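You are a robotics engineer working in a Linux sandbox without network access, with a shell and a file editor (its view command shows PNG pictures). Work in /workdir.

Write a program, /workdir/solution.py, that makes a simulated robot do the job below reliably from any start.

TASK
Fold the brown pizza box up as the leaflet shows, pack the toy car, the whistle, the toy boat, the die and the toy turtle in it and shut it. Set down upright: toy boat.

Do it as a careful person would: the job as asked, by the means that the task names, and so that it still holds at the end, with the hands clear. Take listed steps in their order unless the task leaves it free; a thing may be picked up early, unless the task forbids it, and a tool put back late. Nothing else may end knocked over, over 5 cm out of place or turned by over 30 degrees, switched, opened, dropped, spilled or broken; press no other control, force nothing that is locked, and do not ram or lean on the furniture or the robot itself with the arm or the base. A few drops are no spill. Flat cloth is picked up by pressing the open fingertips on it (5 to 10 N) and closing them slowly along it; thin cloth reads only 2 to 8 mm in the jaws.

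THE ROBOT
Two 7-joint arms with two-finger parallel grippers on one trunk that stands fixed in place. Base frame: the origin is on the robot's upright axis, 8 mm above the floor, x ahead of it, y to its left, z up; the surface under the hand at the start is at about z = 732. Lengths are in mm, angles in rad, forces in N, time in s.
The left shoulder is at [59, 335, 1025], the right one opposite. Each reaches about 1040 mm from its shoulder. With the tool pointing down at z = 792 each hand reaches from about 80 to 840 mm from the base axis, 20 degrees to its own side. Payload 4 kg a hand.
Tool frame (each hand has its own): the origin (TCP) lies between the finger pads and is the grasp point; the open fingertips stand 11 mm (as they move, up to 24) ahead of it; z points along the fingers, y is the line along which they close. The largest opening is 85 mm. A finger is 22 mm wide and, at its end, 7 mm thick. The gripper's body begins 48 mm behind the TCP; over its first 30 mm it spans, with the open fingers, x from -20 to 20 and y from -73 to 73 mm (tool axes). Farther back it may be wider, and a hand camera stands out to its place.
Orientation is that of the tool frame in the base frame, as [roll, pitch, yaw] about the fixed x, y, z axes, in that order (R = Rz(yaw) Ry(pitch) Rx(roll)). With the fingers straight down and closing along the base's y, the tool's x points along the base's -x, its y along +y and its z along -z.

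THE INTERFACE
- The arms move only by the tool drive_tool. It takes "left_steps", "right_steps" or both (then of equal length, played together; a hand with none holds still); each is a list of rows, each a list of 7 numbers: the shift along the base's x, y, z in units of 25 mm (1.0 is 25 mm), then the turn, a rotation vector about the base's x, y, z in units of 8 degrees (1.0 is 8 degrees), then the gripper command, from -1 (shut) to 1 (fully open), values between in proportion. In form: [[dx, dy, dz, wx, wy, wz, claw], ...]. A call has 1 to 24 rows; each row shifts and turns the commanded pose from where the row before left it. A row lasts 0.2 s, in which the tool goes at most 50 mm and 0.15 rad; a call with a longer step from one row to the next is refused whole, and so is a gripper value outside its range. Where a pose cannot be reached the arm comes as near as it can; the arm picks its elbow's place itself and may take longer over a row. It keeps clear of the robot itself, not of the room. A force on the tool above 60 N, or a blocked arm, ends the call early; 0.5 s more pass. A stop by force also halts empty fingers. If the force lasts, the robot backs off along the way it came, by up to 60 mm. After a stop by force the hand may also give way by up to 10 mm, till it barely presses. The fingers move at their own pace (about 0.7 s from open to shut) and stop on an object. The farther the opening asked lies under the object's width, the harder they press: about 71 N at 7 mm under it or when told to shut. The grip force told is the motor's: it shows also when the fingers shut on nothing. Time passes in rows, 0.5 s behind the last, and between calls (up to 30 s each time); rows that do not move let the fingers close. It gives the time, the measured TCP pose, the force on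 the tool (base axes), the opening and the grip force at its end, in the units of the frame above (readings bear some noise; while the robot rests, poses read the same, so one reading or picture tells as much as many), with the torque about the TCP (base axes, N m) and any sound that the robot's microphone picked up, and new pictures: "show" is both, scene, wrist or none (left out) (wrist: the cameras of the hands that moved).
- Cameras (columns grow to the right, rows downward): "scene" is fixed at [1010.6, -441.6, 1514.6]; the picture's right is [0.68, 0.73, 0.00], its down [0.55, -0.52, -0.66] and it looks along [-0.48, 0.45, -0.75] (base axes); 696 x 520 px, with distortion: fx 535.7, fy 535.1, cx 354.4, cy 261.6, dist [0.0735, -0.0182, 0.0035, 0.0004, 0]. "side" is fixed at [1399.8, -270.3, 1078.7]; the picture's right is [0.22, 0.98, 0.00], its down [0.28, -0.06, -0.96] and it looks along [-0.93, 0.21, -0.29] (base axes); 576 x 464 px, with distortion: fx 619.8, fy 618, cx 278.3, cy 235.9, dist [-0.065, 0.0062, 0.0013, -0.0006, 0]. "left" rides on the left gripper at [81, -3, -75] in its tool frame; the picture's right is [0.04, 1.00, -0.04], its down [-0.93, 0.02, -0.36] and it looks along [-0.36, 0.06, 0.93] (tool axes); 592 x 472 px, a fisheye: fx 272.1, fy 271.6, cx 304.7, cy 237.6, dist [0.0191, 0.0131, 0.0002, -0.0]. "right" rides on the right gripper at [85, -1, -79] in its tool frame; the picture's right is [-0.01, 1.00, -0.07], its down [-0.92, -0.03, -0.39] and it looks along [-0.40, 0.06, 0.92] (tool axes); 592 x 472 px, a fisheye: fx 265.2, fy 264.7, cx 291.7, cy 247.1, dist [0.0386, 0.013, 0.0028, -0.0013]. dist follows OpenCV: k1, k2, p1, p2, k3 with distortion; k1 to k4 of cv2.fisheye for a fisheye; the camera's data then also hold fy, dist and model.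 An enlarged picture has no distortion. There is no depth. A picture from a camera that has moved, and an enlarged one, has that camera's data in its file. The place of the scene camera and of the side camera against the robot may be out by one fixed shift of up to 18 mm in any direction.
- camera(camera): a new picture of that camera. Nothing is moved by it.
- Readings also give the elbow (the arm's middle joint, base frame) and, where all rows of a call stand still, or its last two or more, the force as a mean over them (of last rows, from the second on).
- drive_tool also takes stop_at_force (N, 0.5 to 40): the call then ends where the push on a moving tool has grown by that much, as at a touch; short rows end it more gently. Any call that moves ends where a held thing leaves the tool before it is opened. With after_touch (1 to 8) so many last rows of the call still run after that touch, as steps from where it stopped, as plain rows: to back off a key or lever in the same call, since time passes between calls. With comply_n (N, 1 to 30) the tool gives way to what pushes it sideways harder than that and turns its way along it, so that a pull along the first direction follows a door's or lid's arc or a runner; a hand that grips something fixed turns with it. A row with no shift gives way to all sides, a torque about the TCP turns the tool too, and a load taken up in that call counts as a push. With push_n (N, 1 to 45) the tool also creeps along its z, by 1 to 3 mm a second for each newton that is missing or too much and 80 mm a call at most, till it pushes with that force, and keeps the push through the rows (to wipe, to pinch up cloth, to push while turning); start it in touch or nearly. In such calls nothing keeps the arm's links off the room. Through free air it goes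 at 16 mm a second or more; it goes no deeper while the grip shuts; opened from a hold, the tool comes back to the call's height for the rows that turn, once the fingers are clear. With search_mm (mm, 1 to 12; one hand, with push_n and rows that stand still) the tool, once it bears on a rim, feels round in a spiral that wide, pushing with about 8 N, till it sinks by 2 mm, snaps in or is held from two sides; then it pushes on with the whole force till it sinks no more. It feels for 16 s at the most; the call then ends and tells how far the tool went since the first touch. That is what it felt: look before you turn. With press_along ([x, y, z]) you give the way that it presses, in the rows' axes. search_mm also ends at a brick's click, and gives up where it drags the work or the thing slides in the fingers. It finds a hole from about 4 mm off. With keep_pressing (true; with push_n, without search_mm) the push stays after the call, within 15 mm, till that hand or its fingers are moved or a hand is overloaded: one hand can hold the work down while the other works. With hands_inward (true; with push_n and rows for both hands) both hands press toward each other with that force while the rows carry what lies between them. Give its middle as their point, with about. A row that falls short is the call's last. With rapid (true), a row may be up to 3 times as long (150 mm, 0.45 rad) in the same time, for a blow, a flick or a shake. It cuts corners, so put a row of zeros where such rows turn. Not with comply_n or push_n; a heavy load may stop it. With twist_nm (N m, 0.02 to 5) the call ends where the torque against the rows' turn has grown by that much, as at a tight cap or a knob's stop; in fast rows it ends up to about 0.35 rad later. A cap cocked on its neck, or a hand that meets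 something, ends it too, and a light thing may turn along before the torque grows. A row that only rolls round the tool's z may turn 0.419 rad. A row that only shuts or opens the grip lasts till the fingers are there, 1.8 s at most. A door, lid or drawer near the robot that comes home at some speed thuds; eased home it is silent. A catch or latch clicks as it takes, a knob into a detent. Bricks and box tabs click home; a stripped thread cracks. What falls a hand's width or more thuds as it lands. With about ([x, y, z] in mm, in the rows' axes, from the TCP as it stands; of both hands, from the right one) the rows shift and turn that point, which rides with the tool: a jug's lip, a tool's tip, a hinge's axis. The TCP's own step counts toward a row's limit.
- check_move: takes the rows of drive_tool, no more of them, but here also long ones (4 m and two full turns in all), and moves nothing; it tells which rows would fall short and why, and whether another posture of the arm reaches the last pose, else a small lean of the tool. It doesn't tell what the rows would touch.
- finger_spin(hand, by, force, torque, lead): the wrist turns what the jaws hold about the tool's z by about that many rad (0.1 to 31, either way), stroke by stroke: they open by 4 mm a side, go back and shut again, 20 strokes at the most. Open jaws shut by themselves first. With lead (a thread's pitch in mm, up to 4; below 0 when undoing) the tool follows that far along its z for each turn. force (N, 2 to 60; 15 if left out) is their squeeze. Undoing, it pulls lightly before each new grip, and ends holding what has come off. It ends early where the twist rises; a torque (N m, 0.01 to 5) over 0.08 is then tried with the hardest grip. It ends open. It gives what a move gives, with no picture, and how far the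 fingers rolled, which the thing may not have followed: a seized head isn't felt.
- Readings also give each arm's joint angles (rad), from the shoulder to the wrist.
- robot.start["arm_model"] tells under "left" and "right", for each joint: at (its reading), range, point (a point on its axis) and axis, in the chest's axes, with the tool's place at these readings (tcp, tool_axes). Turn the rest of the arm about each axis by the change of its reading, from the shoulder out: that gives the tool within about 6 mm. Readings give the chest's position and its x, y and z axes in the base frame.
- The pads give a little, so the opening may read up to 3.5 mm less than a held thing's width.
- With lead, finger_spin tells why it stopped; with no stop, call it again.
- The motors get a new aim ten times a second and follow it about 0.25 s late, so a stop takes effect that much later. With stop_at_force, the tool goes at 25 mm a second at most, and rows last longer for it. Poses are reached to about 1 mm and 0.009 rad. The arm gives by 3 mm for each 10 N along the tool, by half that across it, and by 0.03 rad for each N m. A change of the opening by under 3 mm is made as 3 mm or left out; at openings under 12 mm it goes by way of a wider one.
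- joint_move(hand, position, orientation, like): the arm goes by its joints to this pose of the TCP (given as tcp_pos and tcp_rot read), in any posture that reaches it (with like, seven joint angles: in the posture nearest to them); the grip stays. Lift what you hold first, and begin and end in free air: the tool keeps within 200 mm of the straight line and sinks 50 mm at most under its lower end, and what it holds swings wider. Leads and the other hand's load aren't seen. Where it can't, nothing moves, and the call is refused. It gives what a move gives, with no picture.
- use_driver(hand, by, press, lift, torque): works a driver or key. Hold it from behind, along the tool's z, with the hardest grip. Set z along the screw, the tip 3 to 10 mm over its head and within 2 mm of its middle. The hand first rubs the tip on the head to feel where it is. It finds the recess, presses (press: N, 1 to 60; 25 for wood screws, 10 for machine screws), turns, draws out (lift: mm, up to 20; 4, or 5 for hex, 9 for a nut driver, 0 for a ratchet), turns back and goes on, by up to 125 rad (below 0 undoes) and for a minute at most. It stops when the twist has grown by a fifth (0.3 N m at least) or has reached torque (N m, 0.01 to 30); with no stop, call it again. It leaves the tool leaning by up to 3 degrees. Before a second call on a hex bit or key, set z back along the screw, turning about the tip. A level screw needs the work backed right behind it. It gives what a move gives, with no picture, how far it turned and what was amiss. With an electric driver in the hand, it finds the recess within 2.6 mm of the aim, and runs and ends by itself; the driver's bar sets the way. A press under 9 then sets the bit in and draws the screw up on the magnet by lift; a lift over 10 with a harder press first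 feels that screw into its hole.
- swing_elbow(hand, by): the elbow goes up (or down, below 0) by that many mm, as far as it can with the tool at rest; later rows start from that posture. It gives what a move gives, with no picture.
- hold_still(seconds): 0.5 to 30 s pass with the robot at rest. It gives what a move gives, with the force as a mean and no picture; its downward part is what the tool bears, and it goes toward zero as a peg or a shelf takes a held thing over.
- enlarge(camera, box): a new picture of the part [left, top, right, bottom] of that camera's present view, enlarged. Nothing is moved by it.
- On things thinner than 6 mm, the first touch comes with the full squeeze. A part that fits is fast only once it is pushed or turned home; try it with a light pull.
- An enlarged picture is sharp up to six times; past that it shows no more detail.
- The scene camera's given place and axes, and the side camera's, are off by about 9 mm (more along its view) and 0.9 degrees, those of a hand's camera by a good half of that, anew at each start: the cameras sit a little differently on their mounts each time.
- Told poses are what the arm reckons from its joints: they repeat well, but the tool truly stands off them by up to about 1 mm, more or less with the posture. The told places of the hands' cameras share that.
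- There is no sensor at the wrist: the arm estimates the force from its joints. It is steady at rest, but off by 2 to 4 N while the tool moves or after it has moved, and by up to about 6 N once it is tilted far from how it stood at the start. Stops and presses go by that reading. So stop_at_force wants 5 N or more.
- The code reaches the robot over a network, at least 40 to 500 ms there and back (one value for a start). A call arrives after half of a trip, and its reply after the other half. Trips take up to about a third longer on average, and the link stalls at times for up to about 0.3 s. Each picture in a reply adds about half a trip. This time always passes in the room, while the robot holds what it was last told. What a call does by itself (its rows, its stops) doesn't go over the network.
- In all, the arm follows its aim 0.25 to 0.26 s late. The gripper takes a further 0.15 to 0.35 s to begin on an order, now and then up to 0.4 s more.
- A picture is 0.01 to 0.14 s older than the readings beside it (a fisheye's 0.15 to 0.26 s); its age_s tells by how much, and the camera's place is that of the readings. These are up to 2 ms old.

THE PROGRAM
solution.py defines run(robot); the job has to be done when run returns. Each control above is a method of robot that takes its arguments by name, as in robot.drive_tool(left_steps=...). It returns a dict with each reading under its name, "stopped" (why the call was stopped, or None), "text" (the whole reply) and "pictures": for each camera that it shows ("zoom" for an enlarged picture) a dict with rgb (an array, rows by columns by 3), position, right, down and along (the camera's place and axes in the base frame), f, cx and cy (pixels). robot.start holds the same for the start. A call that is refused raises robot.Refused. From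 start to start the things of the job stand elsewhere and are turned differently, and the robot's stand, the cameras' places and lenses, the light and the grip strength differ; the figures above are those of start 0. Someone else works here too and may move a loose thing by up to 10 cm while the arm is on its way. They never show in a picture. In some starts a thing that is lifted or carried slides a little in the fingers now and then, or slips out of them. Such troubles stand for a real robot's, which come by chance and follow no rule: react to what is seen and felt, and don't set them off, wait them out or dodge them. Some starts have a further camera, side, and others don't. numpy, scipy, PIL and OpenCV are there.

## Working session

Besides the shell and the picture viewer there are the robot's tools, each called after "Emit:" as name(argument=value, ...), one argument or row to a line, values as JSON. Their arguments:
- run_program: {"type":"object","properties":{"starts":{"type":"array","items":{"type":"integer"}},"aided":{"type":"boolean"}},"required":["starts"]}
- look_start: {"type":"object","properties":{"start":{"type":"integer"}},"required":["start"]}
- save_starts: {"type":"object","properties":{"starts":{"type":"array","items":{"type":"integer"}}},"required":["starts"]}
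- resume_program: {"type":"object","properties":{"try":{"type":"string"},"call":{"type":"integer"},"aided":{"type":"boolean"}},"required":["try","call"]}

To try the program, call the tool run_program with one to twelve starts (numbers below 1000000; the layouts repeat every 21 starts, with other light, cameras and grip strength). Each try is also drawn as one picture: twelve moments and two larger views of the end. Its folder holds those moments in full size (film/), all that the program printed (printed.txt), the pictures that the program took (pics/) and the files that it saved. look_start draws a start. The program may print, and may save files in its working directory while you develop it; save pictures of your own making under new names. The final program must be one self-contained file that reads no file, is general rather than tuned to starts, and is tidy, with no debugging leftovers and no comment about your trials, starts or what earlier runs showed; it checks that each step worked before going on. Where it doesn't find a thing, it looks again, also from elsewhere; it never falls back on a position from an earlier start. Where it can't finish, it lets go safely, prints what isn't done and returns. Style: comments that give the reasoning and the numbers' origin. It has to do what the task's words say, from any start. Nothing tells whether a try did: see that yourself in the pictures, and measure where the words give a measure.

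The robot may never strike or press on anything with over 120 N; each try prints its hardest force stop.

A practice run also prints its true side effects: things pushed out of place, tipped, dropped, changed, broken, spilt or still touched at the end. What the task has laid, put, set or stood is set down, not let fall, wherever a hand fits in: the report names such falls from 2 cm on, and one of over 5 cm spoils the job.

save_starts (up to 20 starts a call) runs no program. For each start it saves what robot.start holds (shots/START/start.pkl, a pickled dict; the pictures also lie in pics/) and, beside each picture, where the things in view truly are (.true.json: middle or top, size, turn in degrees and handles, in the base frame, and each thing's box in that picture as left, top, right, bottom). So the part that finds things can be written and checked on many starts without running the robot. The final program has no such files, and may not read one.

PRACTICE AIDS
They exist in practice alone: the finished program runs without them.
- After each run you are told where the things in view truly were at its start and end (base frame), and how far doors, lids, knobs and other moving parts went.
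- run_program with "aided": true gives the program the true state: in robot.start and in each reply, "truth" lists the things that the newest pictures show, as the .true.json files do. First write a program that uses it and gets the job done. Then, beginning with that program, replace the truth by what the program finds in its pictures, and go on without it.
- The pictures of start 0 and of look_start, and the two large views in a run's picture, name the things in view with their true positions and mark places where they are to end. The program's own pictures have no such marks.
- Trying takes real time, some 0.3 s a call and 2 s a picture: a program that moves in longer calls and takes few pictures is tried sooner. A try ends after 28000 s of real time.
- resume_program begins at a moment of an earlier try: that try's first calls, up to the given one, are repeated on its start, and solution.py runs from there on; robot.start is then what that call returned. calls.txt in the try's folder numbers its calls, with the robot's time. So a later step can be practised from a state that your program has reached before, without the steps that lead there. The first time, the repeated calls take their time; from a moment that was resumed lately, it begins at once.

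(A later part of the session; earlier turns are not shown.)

```bash
cd /workdir && sed -n 850,1093p dev/src/e_job.py
```

```text
    def drag_clear(self, hand, toy):
        """Pull a toy that no finger gets beside into the open, with some 8 N on its top; or nearer,
        if it has 40 mm of room. The box would come along with a toy that lies in it, so it is held."""
        if self.box.over_base(toy.foot):
            self.hold_front(OTHER[hand], 52, (40, 34))
        near = Blocks([self.eyes.leaflet] + self.box.blocks()[1:]
                      + [other.block() for other in self.eyes.toys.values() if other is not toy])
        ends = toy.middle + np.outer((1, -1), toy.axes[:, 0]) * (toy.size[0] - toy.size[1]) / 2
        top, home = toy.foot + toy.size[2] * Z, unit((self.arms.chains[hand].shoulder - toy.foot) * (1, 1, 0))

        def gain(way):
            return sum(min(40, *near.distance(ends + part * way)) for part in (0.5, 1)) + way @ home / 50

        pull = max((22 * towards(X, Y, angle) for angle in range(0, 360, 15)), key=gain)

        def route(lean, way, camera, aside):
            axes = leaned(upright(towards(self.box.x, self.box.y, camera)), way, lean)
            # The fingers' lowest corner goes on the toy's middle: on its edge, it would squeeze it away.
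            low = top + pull * aside + axes[:, :2] @ (np.sign(axes[2, :2].round(1)) * (FINGER, 3))
            return [[(low + 60 * Z, axes, 0), (low + 8 * Z, axes, 0)],
                    [(low + part * pull + z * Z, axes, 0) for part, z in ((0, -5), (1, -5), (1, 8), (1, 60))]]

        choices = itertools.product((0, 15, 30, 42, 50), (unit(pull), home), range(0, 360, 90), (0, 0.25))
        down, drag = self.arms.prepare(hand, itertools.starmap(route, choices), self.things(toy.name), touching=False)
        self.arms.follow(hand, down[1:], step=20)
        self.arms.follow(hand, drag, step=5, stop_at_force=25)
        self.let_go(OTHER[hand])

    def take_toy(self, name):
        """Pick a toy up, with a last look from right above it: it may have been moved meanwhile, even
        under the lid. Gives the hand, and the toy as it stood."""
        arms = self.arms
        self.find_toy(name)
        for _ in range(3):
            self.stand_box(self.uncovering(name))
            toy = self.eyes.toys[name]
            hand = min(HANDS[::-1], key=lambda either: next(self.grasps(either, toy), [np.inf])[0])
            self.park(OTHER[hand], 120 * (self.box.local(toy.foot)[1] > HALF))   # the lid makes a hand lean far out
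            log('   plan grasp', name[-4:], hand, next(self.grasps(hand, toy), [np.inf])[0], 'score 20 cpu 0')  #DEV
            routes = (legs for _, legs in self.grasps(hand, toy))
            try:
                _, down, grip, up = arms.prepare(hand, routes, self.things(name), touching=False)
            except NoWay:
                self.drag_clear(hand, toy)
                raise
            if self.eyes.find_toys([name]):
                raise Failed(f'the {name} is gone')
            if toy.shift_to(self.eyes.toys[name]) < 5:
                break
        if arms.follow(hand, down, step=15, stop_at_force=12):
            raise Failed(f'a finger has met something beside the {name}')
        self.pinch(hand, 8, 58, 'the ' + name, grip[0])
        del self.eyes.toys[name]
        self.holds[hand] = name, (arms.tip(hand), arms.pose(hand)[1], arms.opening(hand))
        arms.follow(hand, up, step=20, carrying=True)
        return hand, toy.gripped(arms.pose(hand)[1])

    def pack_toy(self, name):
        if self.again:
            self.eyes.tumbled.add(name)
        self.stand_box(self.uncovering(name))
        arms, (hand, toy) = self.arms, self.take_toy(name)
        grip = self.holds[hand][1]

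        def carry(places):
            return arms.prepare(hand, self.settings(hand, toy, grip, places), self.things(),
                                touching=False, carrying=True)

        try:
            _, low, there, away = self.approach(carry, self.goals)
        except NoWay:
            _, low, there, away = carry(self.stopovers)
        if arms.opening(hand) < 4:
            raise Failed(f'the {name} has slipped out')
        arms.follow(hand, low, step=20, carrying=True)
        arms.follow(hand, there, step=4, carrying=True)
        del self.holds[hand]
        arms.grip(hand, away[0][2])
        arms.follow(hand, away[1:], step=20)
        self.eyes.toys[name] = toy.carried(grip, there[0])

    def lies_right(self, toy):
        """Whether a toy is in the box, clear of where wings and flap go in, and the boat upright."""
        reach = abs(self.box.local(toy.foot)[:2] - (0, 7)) + toy.half_extent(self.box.yaw)
        log('   packed', toy.name, reach)  #DEV
        if (reach > (74, 72)).any() or toy.capsized:
            return False
        return toy.name != 'toy boat' or funnel_on_top(toy, self.eyes.pictures(toy.foot, 130), self.box)

    def unpacked(self, names):
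        self.eyes.look()
        missing = self.missing(names)
        return [name for name in names if name in missing or not self.lies_right(self.eyes.toys[name])]

    def pack(self, name):
        self.repeat(lambda: not self.unpacked([name]), self.pack_toy, name)

    def pack_or_put_off(self, name):
        """A toy that has another one in its way is left till the others are in."""
        try:
            self.pack(name)
        except self.troubles:
            self.clear_hands()

    def finish_packing(self):
        """Pack what has been put off, or nudged when another toy was set down."""
        self.stand_box()
        self.look_down()
        for name in self.unpacked(TOYS):
            self.pack(name)

    # --- Shutting -----------------------------------------------------------------------

    def back_up(self, hand):
        """Stand the open fingers behind the back wall: the push on the flap would slide the box."""
        box = self.box

        def route(lean, camera):
            axes = leaned(upright(camera * box.y), box.y, lean)
            down = (self.own_side(hand)[0] * 110, 170, 110), (0, 150, 70), (0, 112, 20)
            return [[(box(*tip), axes, 70) for tip in down], [(box(0, 93, 20), axes, 70)]]

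        down, against = self.start(hand, route, (15, 22), (1, -1))
        self.arms.follow(hand, down[1:])
        self.arms.follow(hand, against, step=6)

    def tuck_lid(self):
        """Swing the lid over and tuck its flap in.

        The left hand holds the front wall by its end till the right one has the lid between a
        finger on its top and a finger on the flap: under one finger alone, the box shoots off.
        The flap rests some 20 degrees open and would land on the front wall, so that second
        finger bends it inwards while it goes in. Fingers draw back as they open, so they open
        only when the flap is well in, and no farther than frees it.
        """
        arms, hand = self.arms, 'right'
        if self.box.folds['back'] > 70:
            return self.press_lid()
        for either in HANDS if self.again else ():
            self.square_wing(either)
        self.let_go('left')
        self.stand_box()
        self.park(hand)
        self.hold_front('left', 52, (40, 34))
        self.eyes.look()
        box, (side, out) = self.box, self.own_side(hand)

        def on_lid(x, slope, reach, above=1.5):
            c, s = cos_sin(slope)
            return box(side * x, HALF - reach * c + above * s, 1.5 + WALL + reach * s + above * c)

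        def route(lean, camera):
            def spanning(slope, span):
                axes = coming_from(towards(np.cross(unit(span), box.x), out, 20), camera * out)
                return on_lid(10, slope, 92) + span / 2 - FINGER * camera * axes[:, 0], axes, np.linalg.norm(span)

            def astride(slope, flap, opening=None):
                c, s = cos_sin(flap)
                span = on_lid(0, slope, LID + 20 * c + 1.5 * s, 1.5 * c - 20 * s) - on_lid(0, slope, 92)
                return spanning(slope, unit(span) * opening if opening else span)

            def pressing(slope, opening):
                """The second finger stays 5 mm above the front wall."""
                rise = (box(0, 0, 50) - on_lid(0, slope, 92))[2]
                return spanning(slope, rise * Z - opening * box.y)

            pusher = leaned(upright(camera * out), out, lean)
            up = [(box(side * 70, HALF + 135 * c + 9, 1.5 + 135 * s - 20 * c), pusher, 0)
                  for c, s in map(cos_sin, np.linspace(28, 90, 7))]
            over = [(on_lid(70, slope, 92, 10), pusher, 0) for slope in np.linspace(80, 25, 7)]
            return [[shifted(up[0], 50 * out + 40 * Z), shifted(up[0], 40 * out)] + up + over[:3],
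                    over[3:] + [astride(30, 0, 1), astride(30, 0, 84), astride(30, 60, 84), astride(30, 74)],
                    [astride(slope, 74) for slope in (24, 18)],
                    [astride(18, flap) for flap in (80, 90, 100, 114)],
                    [astride(slope, 114) for slope in (15, 12, 10)] + [pressing(5, 58)],
                    [pressing(slope, 68) for slope in (3, 0, -1.5)]]

        def catches(way, step):
            """A lid that goes freely takes under 6 N."""
            return arms.follow(hand, way, step, stop_at_force=15)

        up, over, lower, *tuck = self.start(hand, route, (45, 35), (-1, 1), crowded=True)
        arms.follow(hand, up[1:], step=15)
        box.folds.update(back=90, lid=72)
        if not catches(over, 7):
            self.let_go('left')
            if not catches(lower, 6):
                self.back_up('left')
                self.pressed_home = not any(catches(way, 3) for way in tuck)
                arms.shift('left', 20 * box.y, step=10)
                arms.shift('left', 70 * Z + 30 * box.y)
            self.park('left')
        self.leave_lid()

    def press_lid(self):
        """Press a lid home that stands ajar."""
        self.hover('right', self.box(0, -40, 100), [self.own_side('right')[1]])
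        self.arms.shift('right', -59 * Z, 5, stop_at_force=15)
        self.pressed_home = self.box.local(self.arms.tip('right'))[2] < 48
        self.leave_lid()

    def leave_lid(self):
        """Only friction holds the lid against its crease, so that is given time to relax. The hand
        then slides off sideways: it would be caught by a lid that springs up under it."""
        if self.pressed_home:
            self.arms.wait(30)
        self.arms.shift('right', 10 * Z, step=2)
        self.arms.shift('right', 10 * Z + 170 * self.own_side('right')[1], step=15)
        self.park('right')

    def is_shut(self):
        """A lid whose flap has missed its way springs open, and shows the toys. Its last few
        degrees are better felt than seen."""
        if not self.box.folds['lid']:
            return False
        self.box.folds.update(back=50, lid=46)
        if len(self.eyes.find_toys(TOYS)) > 2:
            self.box.folds.update(back=87, lid=94, flap=85)
        self.eyes.look({'lid': self.box.folds['lid']})
        return self.pressed_home and self.box.folds['back'] + self.box.folds['lid'] > 174

    def shut(self):
        self.repeat(self.is_shut, self.tuck_lid)


def run(robot):
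    job = Job(robot)
    steps = [('finding the box and the toys', job.find_work),
             ('folding the sides up', job.fold_sides),
             ('folding the ears in', job.fold_ears),
             ('locking the front wall', job.fold_front),
             ('folding back wall, flap and wings', job.fold_lid),
             *((f'packing the {name}', job.pack_or_put_off, name) for name in TOYS),
             ('getting every toy into the box', job.finish_packing),
             ('shutting the lid', job.shut)]
    for number, (_, step, *how) in enumerate(steps):
        if number < FIRST: continue  #DEV
        try:
            step(*how)
        except job.troubles as trouble:
            print(f'Stopped, as {trouble}. Not done:', '; '.join(what for what, *_ in steps[number:]))
            with contextlib.suppress(*job.troubles):
                job.clear_hands()
            return
```

```bash
cd /workdir && cat dev/src/c_arms.py | sed -n 120,362p; cat dev/debug.py
```

```text
            if np.linalg.norm(miss) < 0.01:
                break
        if np.linalg.norm(miss[:3]) > 0.02:
            return joints, -100
        return joints, 100 * min(min(joints - self.limits[:, 0]), min(self.limits[:, 1] - joints))

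    def swing(self, joints, third):
        """Postures, 0.35 rad apart, that swing the elbow round with the tool at rest till the
        third joint reads so much. None if a limit is in the way."""
        tcp, tool = self.forward(joints)[:2]
        postures = [joints]
        for _ in range(80):
            if abs(joints[2] - third) < 0.03:
                return postures[1:] + ([] if joints is postures[-1] else [joints])
            push = np.clip(2 * (third - joints[2]), -0.3, 0.3)
            joints, margin = self.step(joints + push * np.eye(7)[2], tcp, tool)
            if margin < 3:
                break
            if abs(joints - postures[-1]).max() > 0.35:
                postures.append(joints)
        return None

    def balls(self, joints):
        tcp, tool, points, _ = self.forward(joints)
        return np.vstack([tcp + HAND_BALLS[:, :3] @ tool.T, ARM_BALLS[:, :3] @ points[[1, 3, 5]]])


class Arms:
    """Moves the hands. Rows count from the commanded pose, which lies deeper than the measured
    one while a hand presses, so that pose is kept here."""

    def __init__(self, robot):
        self.robot, self.reading, self.clicks = robot, robot.start, 0
        self.chains = {hand: Chain(robot.start['arm_model'][hand], robot.start['chest position'],
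                                   robot.start['chest axes']) for hand in HANDS}
        self.told = {hand: (*self.measured(hand), min(85, self.opening(hand))) for hand in HANDS}
        self.leaflet, self.knocked = None, False
        self.left_needs = None   # a y that the right elbow is to stay right of, for the left arm's sake

    def take(self, reply):
        self.reading = reply
        self.clicks += sum(line.count('click') for line in reply['text'].split('\n')
                           if line.startswith('heard'))

    def measured(self, hand):
        return (vec(*self.reading[hand + '_tcp_pos']),
                Rotation.from_euler('xyz', self.reading[hand + '_tcp_rot']).as_matrix())

    def opening(self, hand):
        return self.reading[hand + '_opening']

    def joints(self, hand):
        return vec(*self.reading[hand + '_joint angles'])

    def force(self, hand):
        return vec(*self.reading[hand + '_contact_force'])

    def tip(self, hand):
        tcp, axes = self.measured(hand)
        return tcp + axes[:, 2] * tip_ahead(self.opening(hand))

    def pose(self, hand):
        tcp, axes, opening = self.told[hand]
        return tcp + axes[:, 2] * tip_ahead(opening), axes, opening

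    def balls(self, hand):
        return self.chains[hand].balls(self.joints(hand))

    def wait(self, seconds):
        self.take(self.robot.hold_still(seconds=seconds))

    def steps(self, hand, rows, carrying=False):
        """Rows as drive_tool wants them, none longer than it allows. A hand that carries is told
        to shut, whatever opening its poses have."""
        steps = []
        for tcp, axes, opening in rows:
            was_at, was_turned, _ = self.told[hand]
            shift, spin = tcp - was_at, Rotation.from_matrix(axes @ was_turned.T).as_rotvec()
            shift = shift / max(1, np.linalg.norm(shift) / 49.5)
            spin = spin / max(1, np.linalg.norm(spin) / 0.148)
            steps.append(np.r_[shift / 25, np.degrees(spin) / 8,
                               -1 if carrying else np.clip(opening / 42.5 - 1, -1, 1)].tolist())
            self.told[hand] = (was_at + shift, Rotation.from_rotvec(spin).as_matrix() @ was_turned,
                               opening)
        return steps

    def play(self, hand, rows, carrying=False, **feel):
        """Go through the rows. Returns whether a touch that was asked for ended them."""
        other, press = OTHER[hand], None
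        while rows:
            steps = {hand + '_steps': self.steps(hand, rows[:24], carrying)}
            if press:
                steps[other + '_steps'] = self.steps(other, [press] * len(rows[:24]))
            self.take(self.robot.drive_tool(**steps, **feel))
            why, text = self.reading['stopped'], self.reading['text']
            if 'out of reach' in text or 'leant' in text:
                why = 'it cannot get there'
            if not why:
                rows, press = rows[24:], None
                continue
            # Any stop takes both hands' commanded poses back to where they are.
            press = self.told[other]
            self.told = {h: (*self.measured(h), self.told[h][2]) for h in HANDS}
            if feel and 'force' in why:
                return True
            self.knocked |= 'left the tool' not in why
            if carrying or 'left the tool' not in why:
                raise Failed(f'the {hand} hand was stopped: {why}')
            # Card that was only pushed has left the fingers: go on, with the other's press.
            rows = rows[max(1, int(re.search(r'row (\d+)', text).group(1)) - 1):]
        return False

    def follow(self, hand, way, step=40, **how):
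        return self.play(hand, rows_along(self.pose(hand), list(way), step), **how)

    def shift(self, hand, shift, step=40, **how):
        return self.follow(hand, [shifted(self.pose(hand), shift)], step, **how)

    def grip(self, hand, opening):
        """Move the fingers with their tips staying level, and give the opening they get to."""
        self.follow(hand, [opened(self.pose(hand), opening)] * 2)
        return self.opening(hand)

    def change_posture(self, hand, joints):
        tcp, axes, _ = self.told[hand]
        self.take(self.robot.joint_move(hand=hand, position=tcp.tolist(), like=joints.tolist(),
                                        orientation=Rotation.from_matrix(axes).as_euler('xyz').tolist()))

    def unwind(self, hand):
        """Shoulder or wrist may have got bent backwards and turned half round, and would soon meet
        a limit. Undoing that hardly moves the hand for the shoulder, and swings it out and up for
        the wrist. Gives whether there was anything to undo."""
        joints = self.joints(hand)
        if abs(joints[0]) > 1.7:
            wound = vec(joints[2], 2 * joints[1], joints[2], 0, 0, 0, 0)
        elif abs(joints[4]) > 1.7 and joints[5] < 0:
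            wound = vec(0, 0, 0, 0, np.pi * np.sign(joints[4]), 2 * joints[5], 0)
        else:
            return False
        for part in np.linspace(1 / 9, 1, 9):
            self.told[hand] = *self.chains[hand].forward(joints - part * wound)[:2], self.told[hand][2]
            self.change_posture(hand, joints - part * wound)
        return True

    def hand_margin(self, hand, rows, things, carrying=False):
        """The part of the margin that needs no joints. Arm straight and arm folded, the wrist
        is 735 and 243 from the shoulder. Things on the table are known better than the arm's
        shape, so a gap to them counts 2.5 times. Likewise the fingers may go some 20 nearer to the
        leaflet's foot than to its top. A toy that is carried reaches 26 from the tips."""
        margin = GOOD_MARGIN
        for tcp, axes, opening in rows:
            reach = np.linalg.norm(tcp - WRIST * axes[:, 2] - self.chains[hand].shoulder)
            balls, radii = tcp + HAND_BALLS[:, :3] @ axes.T, HAND_BALLS[:, 3]
            fingers = tcp + finger_points(opening) @ axes.T
            margin = min(margin, 735 - reach, reach - 243, *(self.leaflet.distance(balls) - radii),
                         self.leaflet.distance(fingers).min() - (tcp[2] - self.leaflet.middles[0, 2]) / 12)
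            if things:
                margin = min(margin, 2.5 * things.distance(fingers).min(),
                             2.5 * (things.distance(balls) - radii)[2:].min())
            if carrying:
                margin = min(margin, 2.5 * (things.distance(tcp[None] + 24 * axes[:, 2])[0] - 26))
            if margin < LEAST_MARGIN:
                break
        return margin

    def fits(self, hand, poses, things):
        rows = [(tip - axes[:, 2] * tip_ahead(opening), axes, opening) for tip, axes, opening in poses]
        return self.hand_margin(hand, rows, None) > 15 and self.hand_margin(hand, rows, things) > 7

    def arm_margin(self, hand, joints, rows, floor):
        """The margin of the joints, to the other arm and to the leaflet. The elbow is kept above
        the shoulder, where there is no furniture. Gives up under the floor."""
        chain, others, margin = self.chains[hand], self.balls(OTHER[hand]), GOOD_MARGIN
        for tcp, axes, _ in rows:
            joints, to_limit = chain.step(joints, tcp, axes)
            balls = chain.balls(joints)
            apart = np.linalg.norm(balls[:, None] - others, axis=2) - RADII - RADII[:, None]
            margin = min(margin, to_limit, apart.min(), *(self.leaflet.distance(balls) - RADII),
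                         (balls[-1, 2] - chain.shoulder[2] - 25) / 4)
            if margin < floor:
                break
        # For what comes next, the elbow had better not end up hanging over towards the other
        # arm, nor the forearm twisted far round.
        inwards = unit(np.cross(Z, balls[len(HAND_BALLS)] - chain.shoulder)) * (1 if hand == 'right' else -1)
        hanging, twisted = ((balls[-1] - chain.shoulder) @ inwards - 50) / 40, 6 * (abs(joints[4]) - 1.6)
        if hand == 'right' and self.left_needs is not None:
            hanging = max(hanging, (balls[-1, 1] - self.left_needs) / 3)
        unhandy = max(0, hanging) + max(0, twisted)
        return min(margin, GOOD_MARGIN - min(unhandy, 13 + unhandy / 30))   # that alone rules no route out

    def travels(self, hand, goal, things, carrying):
        """For either way of turning, the best of a straight way to the goal and some that rise at
        their ends, as (rows, margin, cost). A toy is carried as low as can be."""
        ends = self.pose(hand), goal
        low = min(tip[2] for tip, _, _ in ends)
        for long_way in (False, True):
            found = []
            for rises in ((15, 15) if carrying else (), (50, 50), (110, 110), (180, 180), (150, 50), (50, 150)):
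                way = [shifted(end, Z * max(0, low + rise - end[0][2])) for end, rise in zip(ends, rises)]
                rows = rows_along(ends[0], way + [goal], long_way=long_way)
                margin = self.hand_margin(hand, rows, things, carrying)
                found.append((rows, margin, 2 * long_way + sum(rises) / 200))
                if margin >= GOOD_MARGIN:
                    break
            yield max(found, key=lambda travel: travel[1] - travel[2])

    def prepare(self, hand, routes, things, touching=True, carrying=False):
        """Choose among routes, each a list of legs, each a list of poses; go to the first pose of
        the best and return its legs. Earlier routes are preferred. The way there keeps clear of
        the things, and so does a route that is not meant to touch them."""
        chain, joints = self.chains[hand], self.joints(hand)
        swings = [[]] + list(filter(None, (chain.swing(joints, j) for j in (0, .4, -.4, .8, -.8))))
        best, best_score, rank = None, -np.inf, -1
        for legs in routes:
            first, *rest = itertools.chain(*legs)
            work = rows_along(first, [first] + rest, 60 if touching else 15, 0.25)
            work_margin = self.hand_margin(hand, work, None if touching else things)
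            if work_margin < LEAST_MARGIN:
                continue
            rank += 1
            dislike = 3 * np.sqrt(rank)
            if GOOD_MARGIN - dislike <= best_score:
                break
            if work_margin - dislike <= best_score:
                continue
            for (rows, travel_margin, cost), (k, swing) in itertools.product(
                    self.travels(hand, first, things, carrying), enumerate(swings)):
                cost += dislike + k / 3
                floor, margin = max(LEAST_MARGIN, best_score + cost), min(work_margin, travel_margin)
                if margin > floor:
                    margin = min(margin, self.arm_margin(hand, ([joints] + swing)[-1], rows + work, floor))
                if margin > floor:
                    best, best_score = (legs, rows, swing), margin - cost
        if not best:
            raise NoWay(f'the {hand} hand has no clear way')
        legs, rows, swing = best
        for posture in swing:
            self.change_posture(hand, posture)
        self.play(hand, rows, carrying)
        self.score = best_score, rank, len(rows), len(swing)  #DEV
        return legs




# ======================= DEV ONLY =======================
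import builtins, sys, pickle, traceback, time
np.set_printoptions(precision=1, suppress=True, linewidth=200)
def log(*a):
    with open('log.txt','a') as f: builtins.print(*a,file=f)
TRUE={'front wall':'front','wall top':'rim','inner wall':'inner','back wall':'back','lid':'lid','lid flap':'flap'}
for _w,_s in (('right',1),('left',-1)):
    for _n in ('side','front ear','back ear','lid wing'): TRUE[_w+' '+_n]=(_n.replace('lid ',''),_s)
def short(k): return k[:2] if isinstance(k,str) else ''.join(w[0] for w in k[0].split())+'+-'[k[1]<0]
def truth(r):
    t=r.get('truth') or []
    if isinstance(t,dict): t=t['things']
    return {x['name'].replace('brown pizza box ',''):x for x in t}
def angles(r):
    T=truth(r); b=T.get('brown pizza box')
    return (f"box{[round(v) for v in b['centre']]} {b['yaw']:.0f} t{b['tilt']} " if b else '')+' '.join(f"{short(k)}={T[n]['now']:.0f}" for n,k in TRUE.items() if n in T and abs(T[n]['now'])>0.6)
def caller():
    f=sys._getframe(2)
    names=[]
    while f:
        if isinstance(f.f_locals.get('self'),Job) and f.f_code.co_name!='fold' and not f.f_code.co_name.startswith(('start','<','repeat','approach','done')): names.append(f.f_code.co_name)
        f=f.f_back
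    return '<'.join(names[:2])
_take=Arms.take
def take(s,reply):
    _take(s,reply)
    extra=[l for l in reply['text'].split('\n') if l and not l.startswith(('left_','right_','chest','clock','left joints','right joints','truth','stops so far','hardest press'))]
    if extra: log('   !',' | '.join(extra)[:260])
Arms.take=take
_play=Arms.play
def play(s,hand,rows,*a,**k):
    try: return _play(s,hand,rows,*a,**k)
    finally:
        B=JOB.eyes.box
        if B is not None: log(f"  [{s.robot.n}] {caller()}",hand[0],B.local(s.tip(hand)),'err',(s.tip(hand)-s.pose(hand)[0])@B.axes,'F',s.force(hand)@B.axes,'oF',(s.force(OTHER[hand])@B.axes).round(),'g',s.opening(hand),s.joints(hand) if s.robot.fake else angles(s.reading))
        if any(n in caller() for n in SNAP): zoom(JOB.eyes)
Arms.play=play
_prepare=Arms.prepare
def parts(s,hand,q,rows,things):
    ch=s.chains[hand]; oth=s.balls(OTHER[hand]); W={}
    def put(n,v,i):
        if v<W.get(n,(20,))[0]: W[n]=(round(v),i)
    for i,(p,R,g) in enumerate(rows):
        if q is None:
            re_=np.linalg.norm(p-WRIST*R[:,2]-ch.shoulder); b=p+HAND_BALLS[:,:3]@R.T
            put('far',735-re_,i); put('near',re_-243,i); d=s.leaflet.distance(b)-HAND_BALLS[:,3]; put('leaf%d'%d.argmin(),d.min(),i)
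            if things: put('fing',2.5*things.distance(p+finger_points(g)@R.T).min(),i); d=things.distance(b)-HAND_BALLS[:,3]; d[:2]=99; put('ball%d'%d.argmin(),2.5*d.min(),i)
        else:
            q,m=ch.step(q,p,R); b=ch.balls(q); j=np.minimum(q-ch.limits[:,0],ch.limits[:,1]-q).argmin()+1; put('j%d'%j,m,i)
            if m<-30: break
            d=np.linalg.norm(b[:,None]-oth,axis=2)-RADII-RADII[:,None]; put('oth%d/%d'%np.unravel_index(d.argmin(),d.shape),d.min(),i)
            d=s.leaflet.distance(b)-RADII; put('leaf%d'%d.argmin(),d.min(),i); put('elb',(b[-1,2]-1050)/4,i)
    return min([v[0] for v in W.values()]+[20]),' '.join(f'{n}={v[0]}@{v[1]}' for n,v in sorted(W.items(),key=lambda x:x[1])[:3])+f' /{len(rows)}'
def why(s,hand,routes,things,touching=True,carrying=False):
    ch=s.chains[hand]; q=s.joints(hand); sw=[[]]+list(filter(None,(ch.swing(q,j) for j in (0,.4,-.4,.8,-.8)))); out=[]
    for i,legs in enumerate(routes):
        first,*rest=itertools.chain(*legs); work=rows_along(first,[first]+rest,60 if touching else 15,.25); m,t=parts(s,hand,None,work,None if touching else things)
        if m<-20: out.append((m,f'why {i} work {t}')); continue
        best=(-999,'')
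        for rows,_,_ in s.travels(hand,first,things,carrying):
            m2,t2=parts(s,hand,None,rows,things); m3,t3=max(parts(s,hand,([q]+w)[-1],rows+work,None) for w in sw)
            out.append((min(m,m2,m3)-(100 if 'j7=-' in t3 else 0)+m3/1000,f'why {i} work {t} travel {t2} arm {t3}'))
    for m,t in sorted(out,reverse=True)[:2]: log('      ',t)
def prepare(s,hand,routes,*a,**k):
    t=time.process_time(); routes,copy=itertools.tee(routes)
    try: r=_prepare(s,hand,routes,*a,**k)
    except Failed as e:
        log('   plan FAILED',caller(),hand,e)
        if 'clear way' in str(e): why(s,hand,list(copy),*a,**k)
        raise
    log('   plan',caller(),hand,'score %.0f rank %d rows %d swing %d'%s.score,'cpu %.1f'%(time.process_time()-t)); return r
Arms.prepare=prepare
class Counted:
    def __init__(s,r): s.r=r; s.n=0; s.start=r.start; s.Refused=r.Refused; s.fake=type(r).__name__=='Fake'
    def __getattr__(s,name):
        f=getattr(s.r,name)
        def g(**k): s.n+=1; return f(**k)
        return g
def zoom(E): return E.close_up(E.box(0,60,30),290)
def trace(e): return ' > '.join(f'{f.name}:{f.lineno}' for f in traceback.extract_tb(e.__traceback__) if f.name not in('prepare','start','play','repeat'))
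SEED=0; FIRST=0; SEEN={}; PICS={}
_picture=Eyes.picture
def picture(s,camera,reply=None):
    reply=reply or s.robot.camera(camera=camera); SEEN.update(truth(reply)); p=dict(*reply['pictures'].values()); p['png']=cv2.imencode('.png',p.pop('rgb'))[1]; PICS[camera]=p
    return _picture(s,camera,reply)
Eyes.picture=picture
def watched(name,tag,report):
    f=getattr(Eyes,name)
    def g(s,*a):
        SEEN.clear(); PICS.clear(); before=s.box and dict(origin=s.box.origin.copy(),yaw=s.box.yaw,folds=dict(s.box.folds),toys={n:(t.foot,t.yaw,t.roll) for n,t in s.toys.items()},mounts=dict(s.mounts),foot=s.leaflet_foot); r='FAILED'; t=time.process_time()
        try: r=f(s,*a); return r
        finally:
            if PICS: pickle.dump(dict(tag=tag,args=[list(x) if x is TOYS else x for x in a],pics=PICS,truth=SEEN,reading={k:v for k,v in s.arms.reading.items() if k not in('pictures','truth')},**(before or {})),open(f'look{s.robot.n:03d}.pkl','wb'))
            log(tag.upper(),s.robot.n,'%.0fs'%s.arms.reading['clock'],'cpu%.0f'%(time.process_time()-t),report(s,r,*a) if s.box else '', r if isinstance(r,str) else '')
            if s.calibrated: save_state()
    setattr(Eyes,name,g)
def box_report(s,r,expect=()):
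    B=s.box; o=f"{B.origin} {wrapped(B.yaw):.1f} ag{np.round(np.array(getattr(s,'scores',0))*100)}"; b=SEEN.get('brown pizza box'); T={k:SEEN[n]['now'] for n,k in TRUE.items() if n in SEEN}
    if b: o+=f" err{(B.origin-b['centre'])[:2]} {wrapped(B.yaw-b['yaw']):.1f}"
    if isinstance(expect,(dict,tuple)): o+=''.join(f" {short(k)}={B.folds[k]:.0f}"+(f"/{T[k]:.0f}" if k in T else '') for k in PANELS if k in expect or k=='back' and B.folds[k])
    return o
def toy_report(s,r,names=TOYS):
    o=''
    for n in names:
        if n in s.toys:
            t=s.toys[n]; o+=f" {n[-4:]}{t.foot[:2].round()} {t.yaw:.0f}"+(f" r{t.roll}" if t.roll else ""); m=90 if n=='die' else 180
            if n in SEEN: o+=f" err{(t.foot-SEEN[n]['centre'])[:2].round()} {(t.yaw-SEEN[n]['yaw']+m/2)%m-m/2:.0f} t{SEEN[n]['tilt']}"
    return o+(f' s{s.scores:.2f}' if np.ndim(s.scores)==0 else '')+(f' MISSING {r}' if r else '')
for _n,_t,_r in (('first_look','first',box_report),('keep_view','view',box_report),('calibrate','cal',lambda s,r,*a:box_report(s,r,0)+toy_report(s,0)),('look','look',box_report),('find_toys','toys',toy_report)): watched(_n,_t,_r)
class TrueEyes(Eyes):
    """for the kinematic stand-in only"""
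    def first_look(s):
        globals()['funnel_on_top']=lambda *a:True
        T=truth(s.robot.start); b=T['brown pizza box']; s.box=Box([*b['centre'][:2],b['foot_top_z'][0]],b['yaw'])
        key=min(LAYOUTS,key=lambda k:np.hypot(k[0]-b['centre'][0],k[1]-b['centre'][1])); L=dict(LAYOUTS[key]); L.update(T)
        l=L['box leaflet']; s.leaflet_foot=vec(*l['centre'][:2],s.box.origin[2])-98.5*turn(Z,l['yaw'])[:,1]; s.leaflet=leaflet_block(s.leaflet_foot,l['yaw'])
        for n in TOYS: s.toys[n]=Toy(n,vec(*L[n]['centre'][:2],s.box.origin[2]),L[n]['yaw'])
        s.arms.leaflet=Blocks([s.leaflet])
        if SEED:
            g=np.random.default_rng(SEED)
            if SEED>=1000:
                dy=np.clip(s.box.origin[1]+g.uniform(-40,40),-185,40)-s.box.origin[1]
                s.box=Box(vec(np.clip(s.box.origin[0]+g.uniform(-40,40),490,650),s.box.origin[1]+dy,s.box.origin[2]),np.sign(s.box.yaw)*np.clip(abs(s.box.yaw)+g.uniform(-20,20),55,137))
                s.leaflet_foot=s.leaflet_foot+dy*Y; s.leaflet=leaflet_block(s.leaflet_foot,l['yaw']); s.arms.leaflet=Blocks([s.leaflet])
                for t in s.toys.values(): t.foot=t.foot+dy*Y
                log('BOX',s.box.origin,s.box.yaw,s.leaflet_foot)
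            B=Blocks(s.box.blocks()+[s.leaflet])
            for n in TOYS:
                for _ in range(200):
                    f=s.toys[n].foot+g.uniform(0,100)*towards(X,Y,g.uniform(0,360))
                    if B.distance(f[None])[0]>30 and 290<f[0]<940 and f[1]<s.leaflet_foot[1]-10 and min(np.linalg.norm(f-t.foot) for m,t in s.toys.items() if m!=n)>55: s.toys[n]=Toy(n,f,g.uniform(0,360),90*(n=='toy boat' and 500<=SEED<1000)); break
            log('TOYS',{n:(t.foot[:2],round(t.yaw)) for n,t in s.toys.items()})
    def keep_view(s,hand): pass
    def check_leaflet(s): pass
    def calibrate(s,table=None): s.calibrated=bool(table)
    def look(s,expect={}): s.box.folds.update(expect)
    def find_toys(s,names): return [n for n in names if n not in s.toys or s.box.folds["lid"]]
    def pictures(s,*a): pass
def save_state():
    E=JOB.eyes; d={k:v for k,v in vars(E).items() if k not in('robot','arms','box','toys','views','last','overview')}; W=E.overview['scene']
    pickle.dump(dict(eyes=d,scene=({k:v for k,v in W.data.items() if k!='rgb'},W.robot.shape),box=(E.box.origin,E.box.yaw,E.box.folds),toys={n:(t.foot,t.yaw,t.roll) for n,t in E.toys.items()},told=JOB.arms.told,model=MODEL,holds=JOB.holds,place=JOB.place and JOB.place.origin,clicks=JOB.arms.clicks),open(f'state{JOB.arms.robot.n:03d}.pkl','wb'))
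SNAP=()
_init=Job.__init__
def init(s,robot):
    global JOB; JOB=s; _init(s,robot)
Job.__init__=init
def resumed(robot):
    st=pickle.loads(STATE); robot.start['arm_model']=st['model']; robot.n=STATE_N
    global MODEL; MODEL=st['model']
    J=Job(robot); vars(J.eyes).update(st['eyes']); J.eyes.box=Box(*st['box']); J.eyes.toys={n:Toy(n,*v) for n,v in st['toys'].items()}
    J.eyes.overview['scene']=Picture('scene',dict(st['scene'][0],rgb=np.zeros((*st['scene'][1],3),np.uint8)),J.arms,J.eyes.mounts); J.holds=st['holds']; J.arms.clicks=st['clicks']
    if st['place'] is not None: J.place=Box(st['place'],90)
    J.arms.told=st['told']; J.arms.leaflet=Blocks([J.eyes.leaflet]); return J
main=_run=run
def go_on(J,first):
    global FIRST,Job; FIRST=first; cls=Job; cls.__new__=lambda *a:J; cls.__init__=lambda *a:None; _run(J.arms.robot)
def run(robot):
    global MODEL; MODEL=robot.start.get('arm_model'); robot=Counted(robot)
    try: main(robot)
    except Failed as e:
        if robot.fake: raise
        log('STUCK',e,' > '.join(f'{f.name}:{f.lineno}' for f in traceback.extract_tb(e.__traceback__))); zoom(JOB.eyes)
def stepwise():
    _f=Arms.follow
    def follow(s,hand,way,step=40,**how):
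        r=False
        for p in way: r=_f(s,hand,[p],step,**how)
        return r
    Arms.follow=follow
```

```bash
cd /workdir && cat dev/src/a_head.py dev/src/b_box.py; sed -n 1,75p dev/src/c_arms.py
```

```text
"""Fold the pizza box as its leaflet shows, pack five toys in it and shut it.

The order is the leaflet's: sides, ears, front wall, inner wall, back wall, wings and
flap, then the toys, then the lid. One hand always holds the light box while the other
folds. Card springs back by nearly half, so each crease is bent well past square.

The box is followed by fitting a jointed model of it to the edges in the pictures. That
gives its place before each step and the angles of its creases after it.

Lengths are in mm and angles in degrees, but for the joints' (rad).
"""
import contextlib
import itertools
import re

import cv2
import numpy as np
from scipy.spatial.transform import Rotation

X, Y, Z = np.eye(3)
HANDS = ('left', 'right')
OTHER = {'left': 'right', 'right': 'left'}


class Failed(Exception):
    """A step did not work, or cannot be done safely."""


class NoWay(Failed):
    """An arm has no clear way to where it is wanted."""


def vec(*numbers):
    return np.array(numbers, float)


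def unit(v):
    return v / np.linalg.norm(v)


def cos_sin(degrees):
    return np.cos(np.radians(degrees)), np.sin(np.radians(degrees))


def turn(axis, degrees):
    """The matrix that turns about an axis."""
    return Rotation.from_rotvec(unit(axis) * np.radians(degrees)).as_matrix()


def towards(start, end, degrees):
    """The direction that lies so many degrees from one unit vector to a second, square one."""
    c, s = cos_sin(degrees)
    return c * start + s * end


def heading(way):
    return np.degrees(np.arctan2(way[1], way[0]))


def wrapped(degrees):
    return (degrees + 180) % 360 - 180


class Blocks:
    """Cuboids to keep clear of, each given as (middle, axes in columns, half sizes)."""

    def __init__(self, blocks):
        self.middles, self.axes, self.halves = (np.array(part, float) for part in zip(*blocks))

    def local(self, points):
        return (points - self.middles[:, None]) @ self.axes

    def distance(self, points):
        outside = np.maximum(0, abs(self.local(points)) - self.halves[:, None])
        return np.linalg.norm(outside, axis=2).min(axis=0)

    def hide(self, points, eye):
        """For each flat block and each point, whether the block lies between point and eye."""
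        start, end = self.local(points), self.local(eye[None])
        part = start[..., 2:] / (start - end)[..., 2:]
        return (abs(part[..., 0] - 0.5) < 0.5) & (
            abs(start + part * (end - start)) < self.halves[:, None]).all(axis=2)


# ---------------------------------------------------------------------------------------
# The box. Its frame lies on the table under the middle of its base: x across, y to the
# lid, z up. The figures are measured on the die-cut blank.

CARD = 3.0          # thickness; the creases turn about the card's middle
HALF = 81.5         # from the middle to each of the base's four creases
SIDE_EDGE = 122.7   # from the middle to a flat side's outer edge
WALL = 41.2         # a wall, from its crease to its top
EAR = 78.0          # from the middle to the ears' creases
RIM = 6.8           # the strip between front wall and inner wall
FRONT = -78.0       # the middle of the finished double front wall
LID = 153.3         # from the lid's crease to the flap's
WING = 77.0         # from the middle to a wing's crease


def mirrored(outline):
    return [(-x, y) for x, y in reversed(outline)]


def whole(right_half):
    return right_half + mirrored(right_half)


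def cut_blank():
    """Each panel: its parent, a point on its crease, the way out from there, its outline."""
    panels = {
        'base': (None, None, None, whole([(HALF, -HALF), (HALF, HALF)])),
        'front': ('base', -HALF * Y, -Y, whole([(83, -122.6), (83, -HALF)])),
        'rim': ('front', -122.6 * Y, -Y, whole([(78.5, -129.4), (78.5, -122.6)])),
        'inner': ('rim', -129.4 * Y, -Y, whole([(28, -167.4), (29, -170.4), (61, -170.4), (62, -167.4),
                                                (76, -167.4), (78.5, -129.4)])),
        'back': ('base', HALF * Y, Y, whole([(HALF, HALF), (HALF, 122.8)])),
        'lid': ('back', 122.8 * Y, Y, whole([(WING, 122.8), (WING, 276.1)])),
        'flap': ('lid', 276.1 * Y, Y, whole([(72, 276.1), (61, 308.4)])),
    }
    pairs = {
        'side': ('base', HALF * X, X, [(HALF, -EAR), (SIDE_EDGE, -EAR), (SIDE_EDGE, EAR), (HALF, EAR)]),
        'front ear': ('side', -EAR * Y, -Y, [(84.5, -EAR), (84.5, -130.4), (110.5, -130.4),
                                             (120.6, -110.4), (120.6, -EAR)]),
        'back ear': ('side', EAR * Y, Y, [(120.6, EAR), (120.6, 107.6), (110.5, 127.6),
                                          (84.5, 127.6), (84.5, EAR)]),
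        'wing': ('lid', WING * X, X, [(WING, 129.5), (84, 131), (92, 137), (100, 147.5),
                                      (110, 166), (110, 256.5), (WING, 270)]),
    }
    for (name, (parent, crease, out, outline)), side in itertools.product(pairs.items(), (1, -1)):
        flip = vec(side, 1, 1)
        panels[name, side] = ((parent, side) if parent in pairs else parent, crease * flip,
                              out * flip, outline if side > 0 else mirrored(outline))
    return panels


PANELS = cut_blank()


class Box:
    """Where the box stands and how far each crease is folded (0 is flat)."""

    def __init__(self, origin, yaw, folds=None):
        self.origin, self.yaw = np.array(origin, float), yaw
        self.axes = turn(Z, yaw)
        self.x, self.y = self.axes[:, 0], self.axes[:, 1]
        self.folds = dict(folds or dict.fromkeys(PANELS, 0.0))

    def __call__(self, x, y, z):
        return self.origin + self.axes @ (x, y, z)

    def local(self, point):
        return (point - self.origin) @ self.axes

    def shift_to(self, other):
        """How far the walls have to move, at most, to stand like the other box's."""
        return np.linalg.norm(other.origin - self.origin) + HALF * np.linalg.norm(other.x - self.x)

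    def over_base(self, point):
        return abs(self.local(point)[:2]).max() < HALF

    def floor_under(self, point):
        return vec(*point[:2], self.origin[2] + CARD * self.over_base(point))

    def frames(self):
        """For each panel, the turn and shift that take it from the flat blank into the room."""
        frames = {'base': (self.axes, self.origin)}
        for name, (parent, crease, out, _) in PANELS.items():
            if parent:
                axes, shift = frames[parent]
                fold, pivot = turn(np.cross(out, Z), self.folds[name]), crease + CARD / 2 * Z
                frames[name] = axes @ fold, shift + axes @ (pivot - fold @ pivot)
        return frames

    def blocks(self):
        blocks = []
        for name, (axes, shift) in self.frames().items():
            low, high = np.min(PANELS[name][3], axis=0), np.max(PANELS[name][3], axis=0)
            blocks.append((shift + axes @ vec(*(low + high), CARD) / 2, axes,
                           vec(*(high - low), CARD) / 2))
        return blocks


def oblong(x0, x1, y0, y1, *heights):
    return list(itertools.product((x0, x1), (y0, y1), heights))


def disc(x, y, radius, *heights):
    return [(x + radius * c, y + radius * s, z) for c, s in map(cos_sin, range(0, 360, 30)) for z in heights]


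# Each toy in the task's order: its length, width and height, good to some percent; two weighted
# sums of red, green and blue that are both positive only for its hue; and its coloured parts.
TOYS = {
    'toy car': ((48, 28, 22), ((0, -1, 1), (-1.6, 1.3, 0.3)),
                [oblong(-24, 24, -11.5, 11.5, 4, 13) + oblong(-14, 6, -10, 10, 22)]),
    'whistle': ((51, 25, 18), ((1, -1.7, 0.7), (1, 0.5, -1.5)),
                [disc(-13, 0, 12.5, 0, 18), oblong(-13, 25.5, 5.5, 12.5, 1, 17)]),
    'toy boat': ((49, 25, 28), ((-1.3, 2.3, -1), (2, -1, -1)),
                 [oblong(-24.5, 0, -12.5, 12.5, 3, 12) + disc(8, 0, 12.5, 3, 12) + [(24.5, 0, 12)],
                  oblong(-18, 2, -8, 8, 12, 21)]),
    'die': ((24, 24, 24), ((-0.4, -0.9, 1.3), (2, -1.7, -0.3)), [oblong(-11.5, 11.5, -11.5, 11.5, 1, 23)]),
    'toy turtle': ((44, 30, 20), ((-1, 1, 0), (0, 1, -1)),
                   [disc(-5, 0, 15, 4, 10) + disc(-5, 0, 7, 20), disc(16, 0, 5.5, 5, 11)]
                   + [disc(x, y, 4, 1, 5) for x in (7, -16) for y in (11.5, -11.5)]),
}


class Toy:
    """A toy at rest. After a fall it may lie rolled over, by quarter turns about its length."""

    def __init__(self, name, foot, yaw, roll=0):
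        self.name, self.foot, self.yaw, self.roll = name, foot, yaw, roll
        self.axes, self.size = turn(Z, yaw) @ turn(X, roll), abs(turn(X, roll)) @ TOYS[name][0]
        self.middle = foot + Z * self.size[2] / 2
        self.capsized = name == 'toy boat' and roll != 0

    def parts(self):
        size, _, parts = TOYS[self.name]
        return [self.middle + (part - Z * size[2] / 2) @ self.axes.T for part in parts]

    def half_extent(self, yaw):
        """How far it reaches from its middle, along x and y of axes turned by the yaw."""
        return (abs(turn(Z, self.yaw - yaw)) @ self.size)[:2] / 2

    def shift_to(self, other):
        """How far off a finger aimed at this toy would meet the other. Its ends count alike."""
        alike = 4 if self.name == 'die' else 2
        return (np.linalg.norm(other.foot - self.foot) + abs(wrapped(alike * (other.yaw - self.yaw))) / alike / 4
                + 5 * (other.axes[:, 2] @ self.axes[:, 2] < 0.5))

    def gripped(self, axes):
        """The toy once pads with these tool axes have turned it square to them."""
        return Toy(self.name, self.foot, self.yaw + wrapped(4 * (heading(axes[:, 1]) - self.yaw)) / 4, self.roll)

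    def carried(self, grip, pose):
        """The toy once a hand that took it in the one pose has set it down in the other."""
        about = pose[1] @ grip[1].T
        axes, middle = about @ self.axes, pose[0] + about @ (self.middle - grip[0])
        roll = 90 * round(heading((axes[2, 2], axes[2, 1])) / 90)
        return Toy(self.name, middle + self.foot - self.middle, heading(axes[:, 0]), roll)

    def block(self):
        return self.middle, turn(Z, self.yaw), self.size / 2


def leaflet_block(foot, yaw):
    """The leaflet, 420 by 306, leans back on a stand at 60 degrees from the middle of its foot."""
    axes = turn(Z, yaw) @ turn(X, 60)
    return foot + 153 * axes[:, 1], axes, vec(210, 153, 0)


# ---------------------------------------------------------------------------------------
# The arms. A pose is (point between the fingertips, tool axes, opening).

DOWN = np.diag([-1.0, 1, -1])   # the tool's axes with the fingers straight down

# Balls that cover gripper, camera and wrist (tool x, y, z, radius), and balls that cover
# the arm (weights of shoulder, elbow and wrist, radius).
HAND_BALLS = vec((0, 40, -55, 32), (0, -40, -55, 32), (0, 0, -95, 46), (0, 0, -145, 48),
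                 (0, 0, -195, 48), (0, 0, -250, 55), (-50, 0, -135, 36), (85, 0, -85, 28),
                 (55, 25, -150, 28), (55, -25, -150, 28))
ARM_BALLS = vec((0, 0, 1, 62), (0, .2, .8, 52), (0, .4, .6, 48), (0, .6, .4, 50),
                (0, .8, .2, 55), (.25, .75, 0, 60), (.5, .5, 0, 55), (0, 1, 0, 72))
RADII = np.r_[HAND_BALLS[:, 3], ARM_BALLS[:, 3]]
WRIST = 309   # from the TCP back to the middle of the wrist

# A route's margin is its least gap in mm, or its least way to a joint's limit in 0.01 rad.
# The arm model is good to about 6 mm; more than 20 is not worth searching for.
LEAST_MARGIN, GOOD_MARGIN = 4, 20


def tip_ahead(opening):
    """How far the fingertips stand ahead of the TCP: they swing on links 57 mm long."""
    return np.sqrt(57.15 ** 2 - (opening / 2 - 5.3) ** 2) - 32.8


def upright(camera):
    """Tool axes with the fingers down and the camera on the given side."""
    return np.stack([camera, np.cross(camera, Z), -Z], axis=1)


def leaned(axes, way, degrees):
    """These tool axes with the hand's body leaned over that way."""
    return turn(np.cross(Z, way), degrees) @ axes


def coming_from(back, camera):
    """Tool axes with the hand's body that way from the tips, and the camera near that side."""
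    x = unit(camera - back * (camera @ back))
    return np.stack([x, np.cross(x, back), -back], axis=1)


def tilt_and_yaw(axes):
    normal = np.cross(axes[:, 2], Z)
    sine = np.linalg.norm(normal)
    tilt = normal / max(sine, 1e-9) * np.arctan2(sine, -axes[2, 2])
    level = Rotation.from_rotvec(-tilt).as_matrix() @ axes @ DOWN
    return tilt, heading(level[:, 0])


def shifted(pose, shift):
    return pose[0] + shift, pose[1], pose[2]


def opened(pose, opening):
    return pose[0], pose[1], opening


def rows_along(start, way, step=40, turn_step=0.14, long_way=False):
    """Cut a way into rows of (TCP, axes, opening). Tilt and yaw are blended apart, so a hand
    that turns round never leans more than at either end."""
    rows = []
    for (tip0, axes0, gap0), (tip1, axes1, gap1) in zip([start] + way, way):
        (tilt0, yaw0), (tilt1, yaw1) = tilt_and_yaw(axes0), tilt_and_yaw(axes1)
        spin = wrapped(yaw1 - yaw0)
        if long_way and abs(spin) > 1:
            spin -= 360 * np.sign(spin)
        angle = (1.05 * np.hypot(np.linalg.norm(tilt1 - tilt0), np.radians(spin))
                 + 0.3 * np.linalg.norm(np.cross(tilt0, tilt1)))
        count = int(max(1, np.ceil(np.linalg.norm(tip1 - tip0) / step - 1e-6),
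                        np.ceil(angle / turn_step)))
        for part in np.arange(1, count + 1) / count:
            axes = (Rotation.from_rotvec(tilt0 + (tilt1 - tilt0) * part).as_matrix()
                    @ turn(Z, yaw0 + spin * part) @ DOWN)
            gap = gap0 + (gap1 - gap0) * part
            rows.append((tip0 + (tip1 - tip0) * part - axes[:, 2] * tip_ahead(gap), axes, gap))
```

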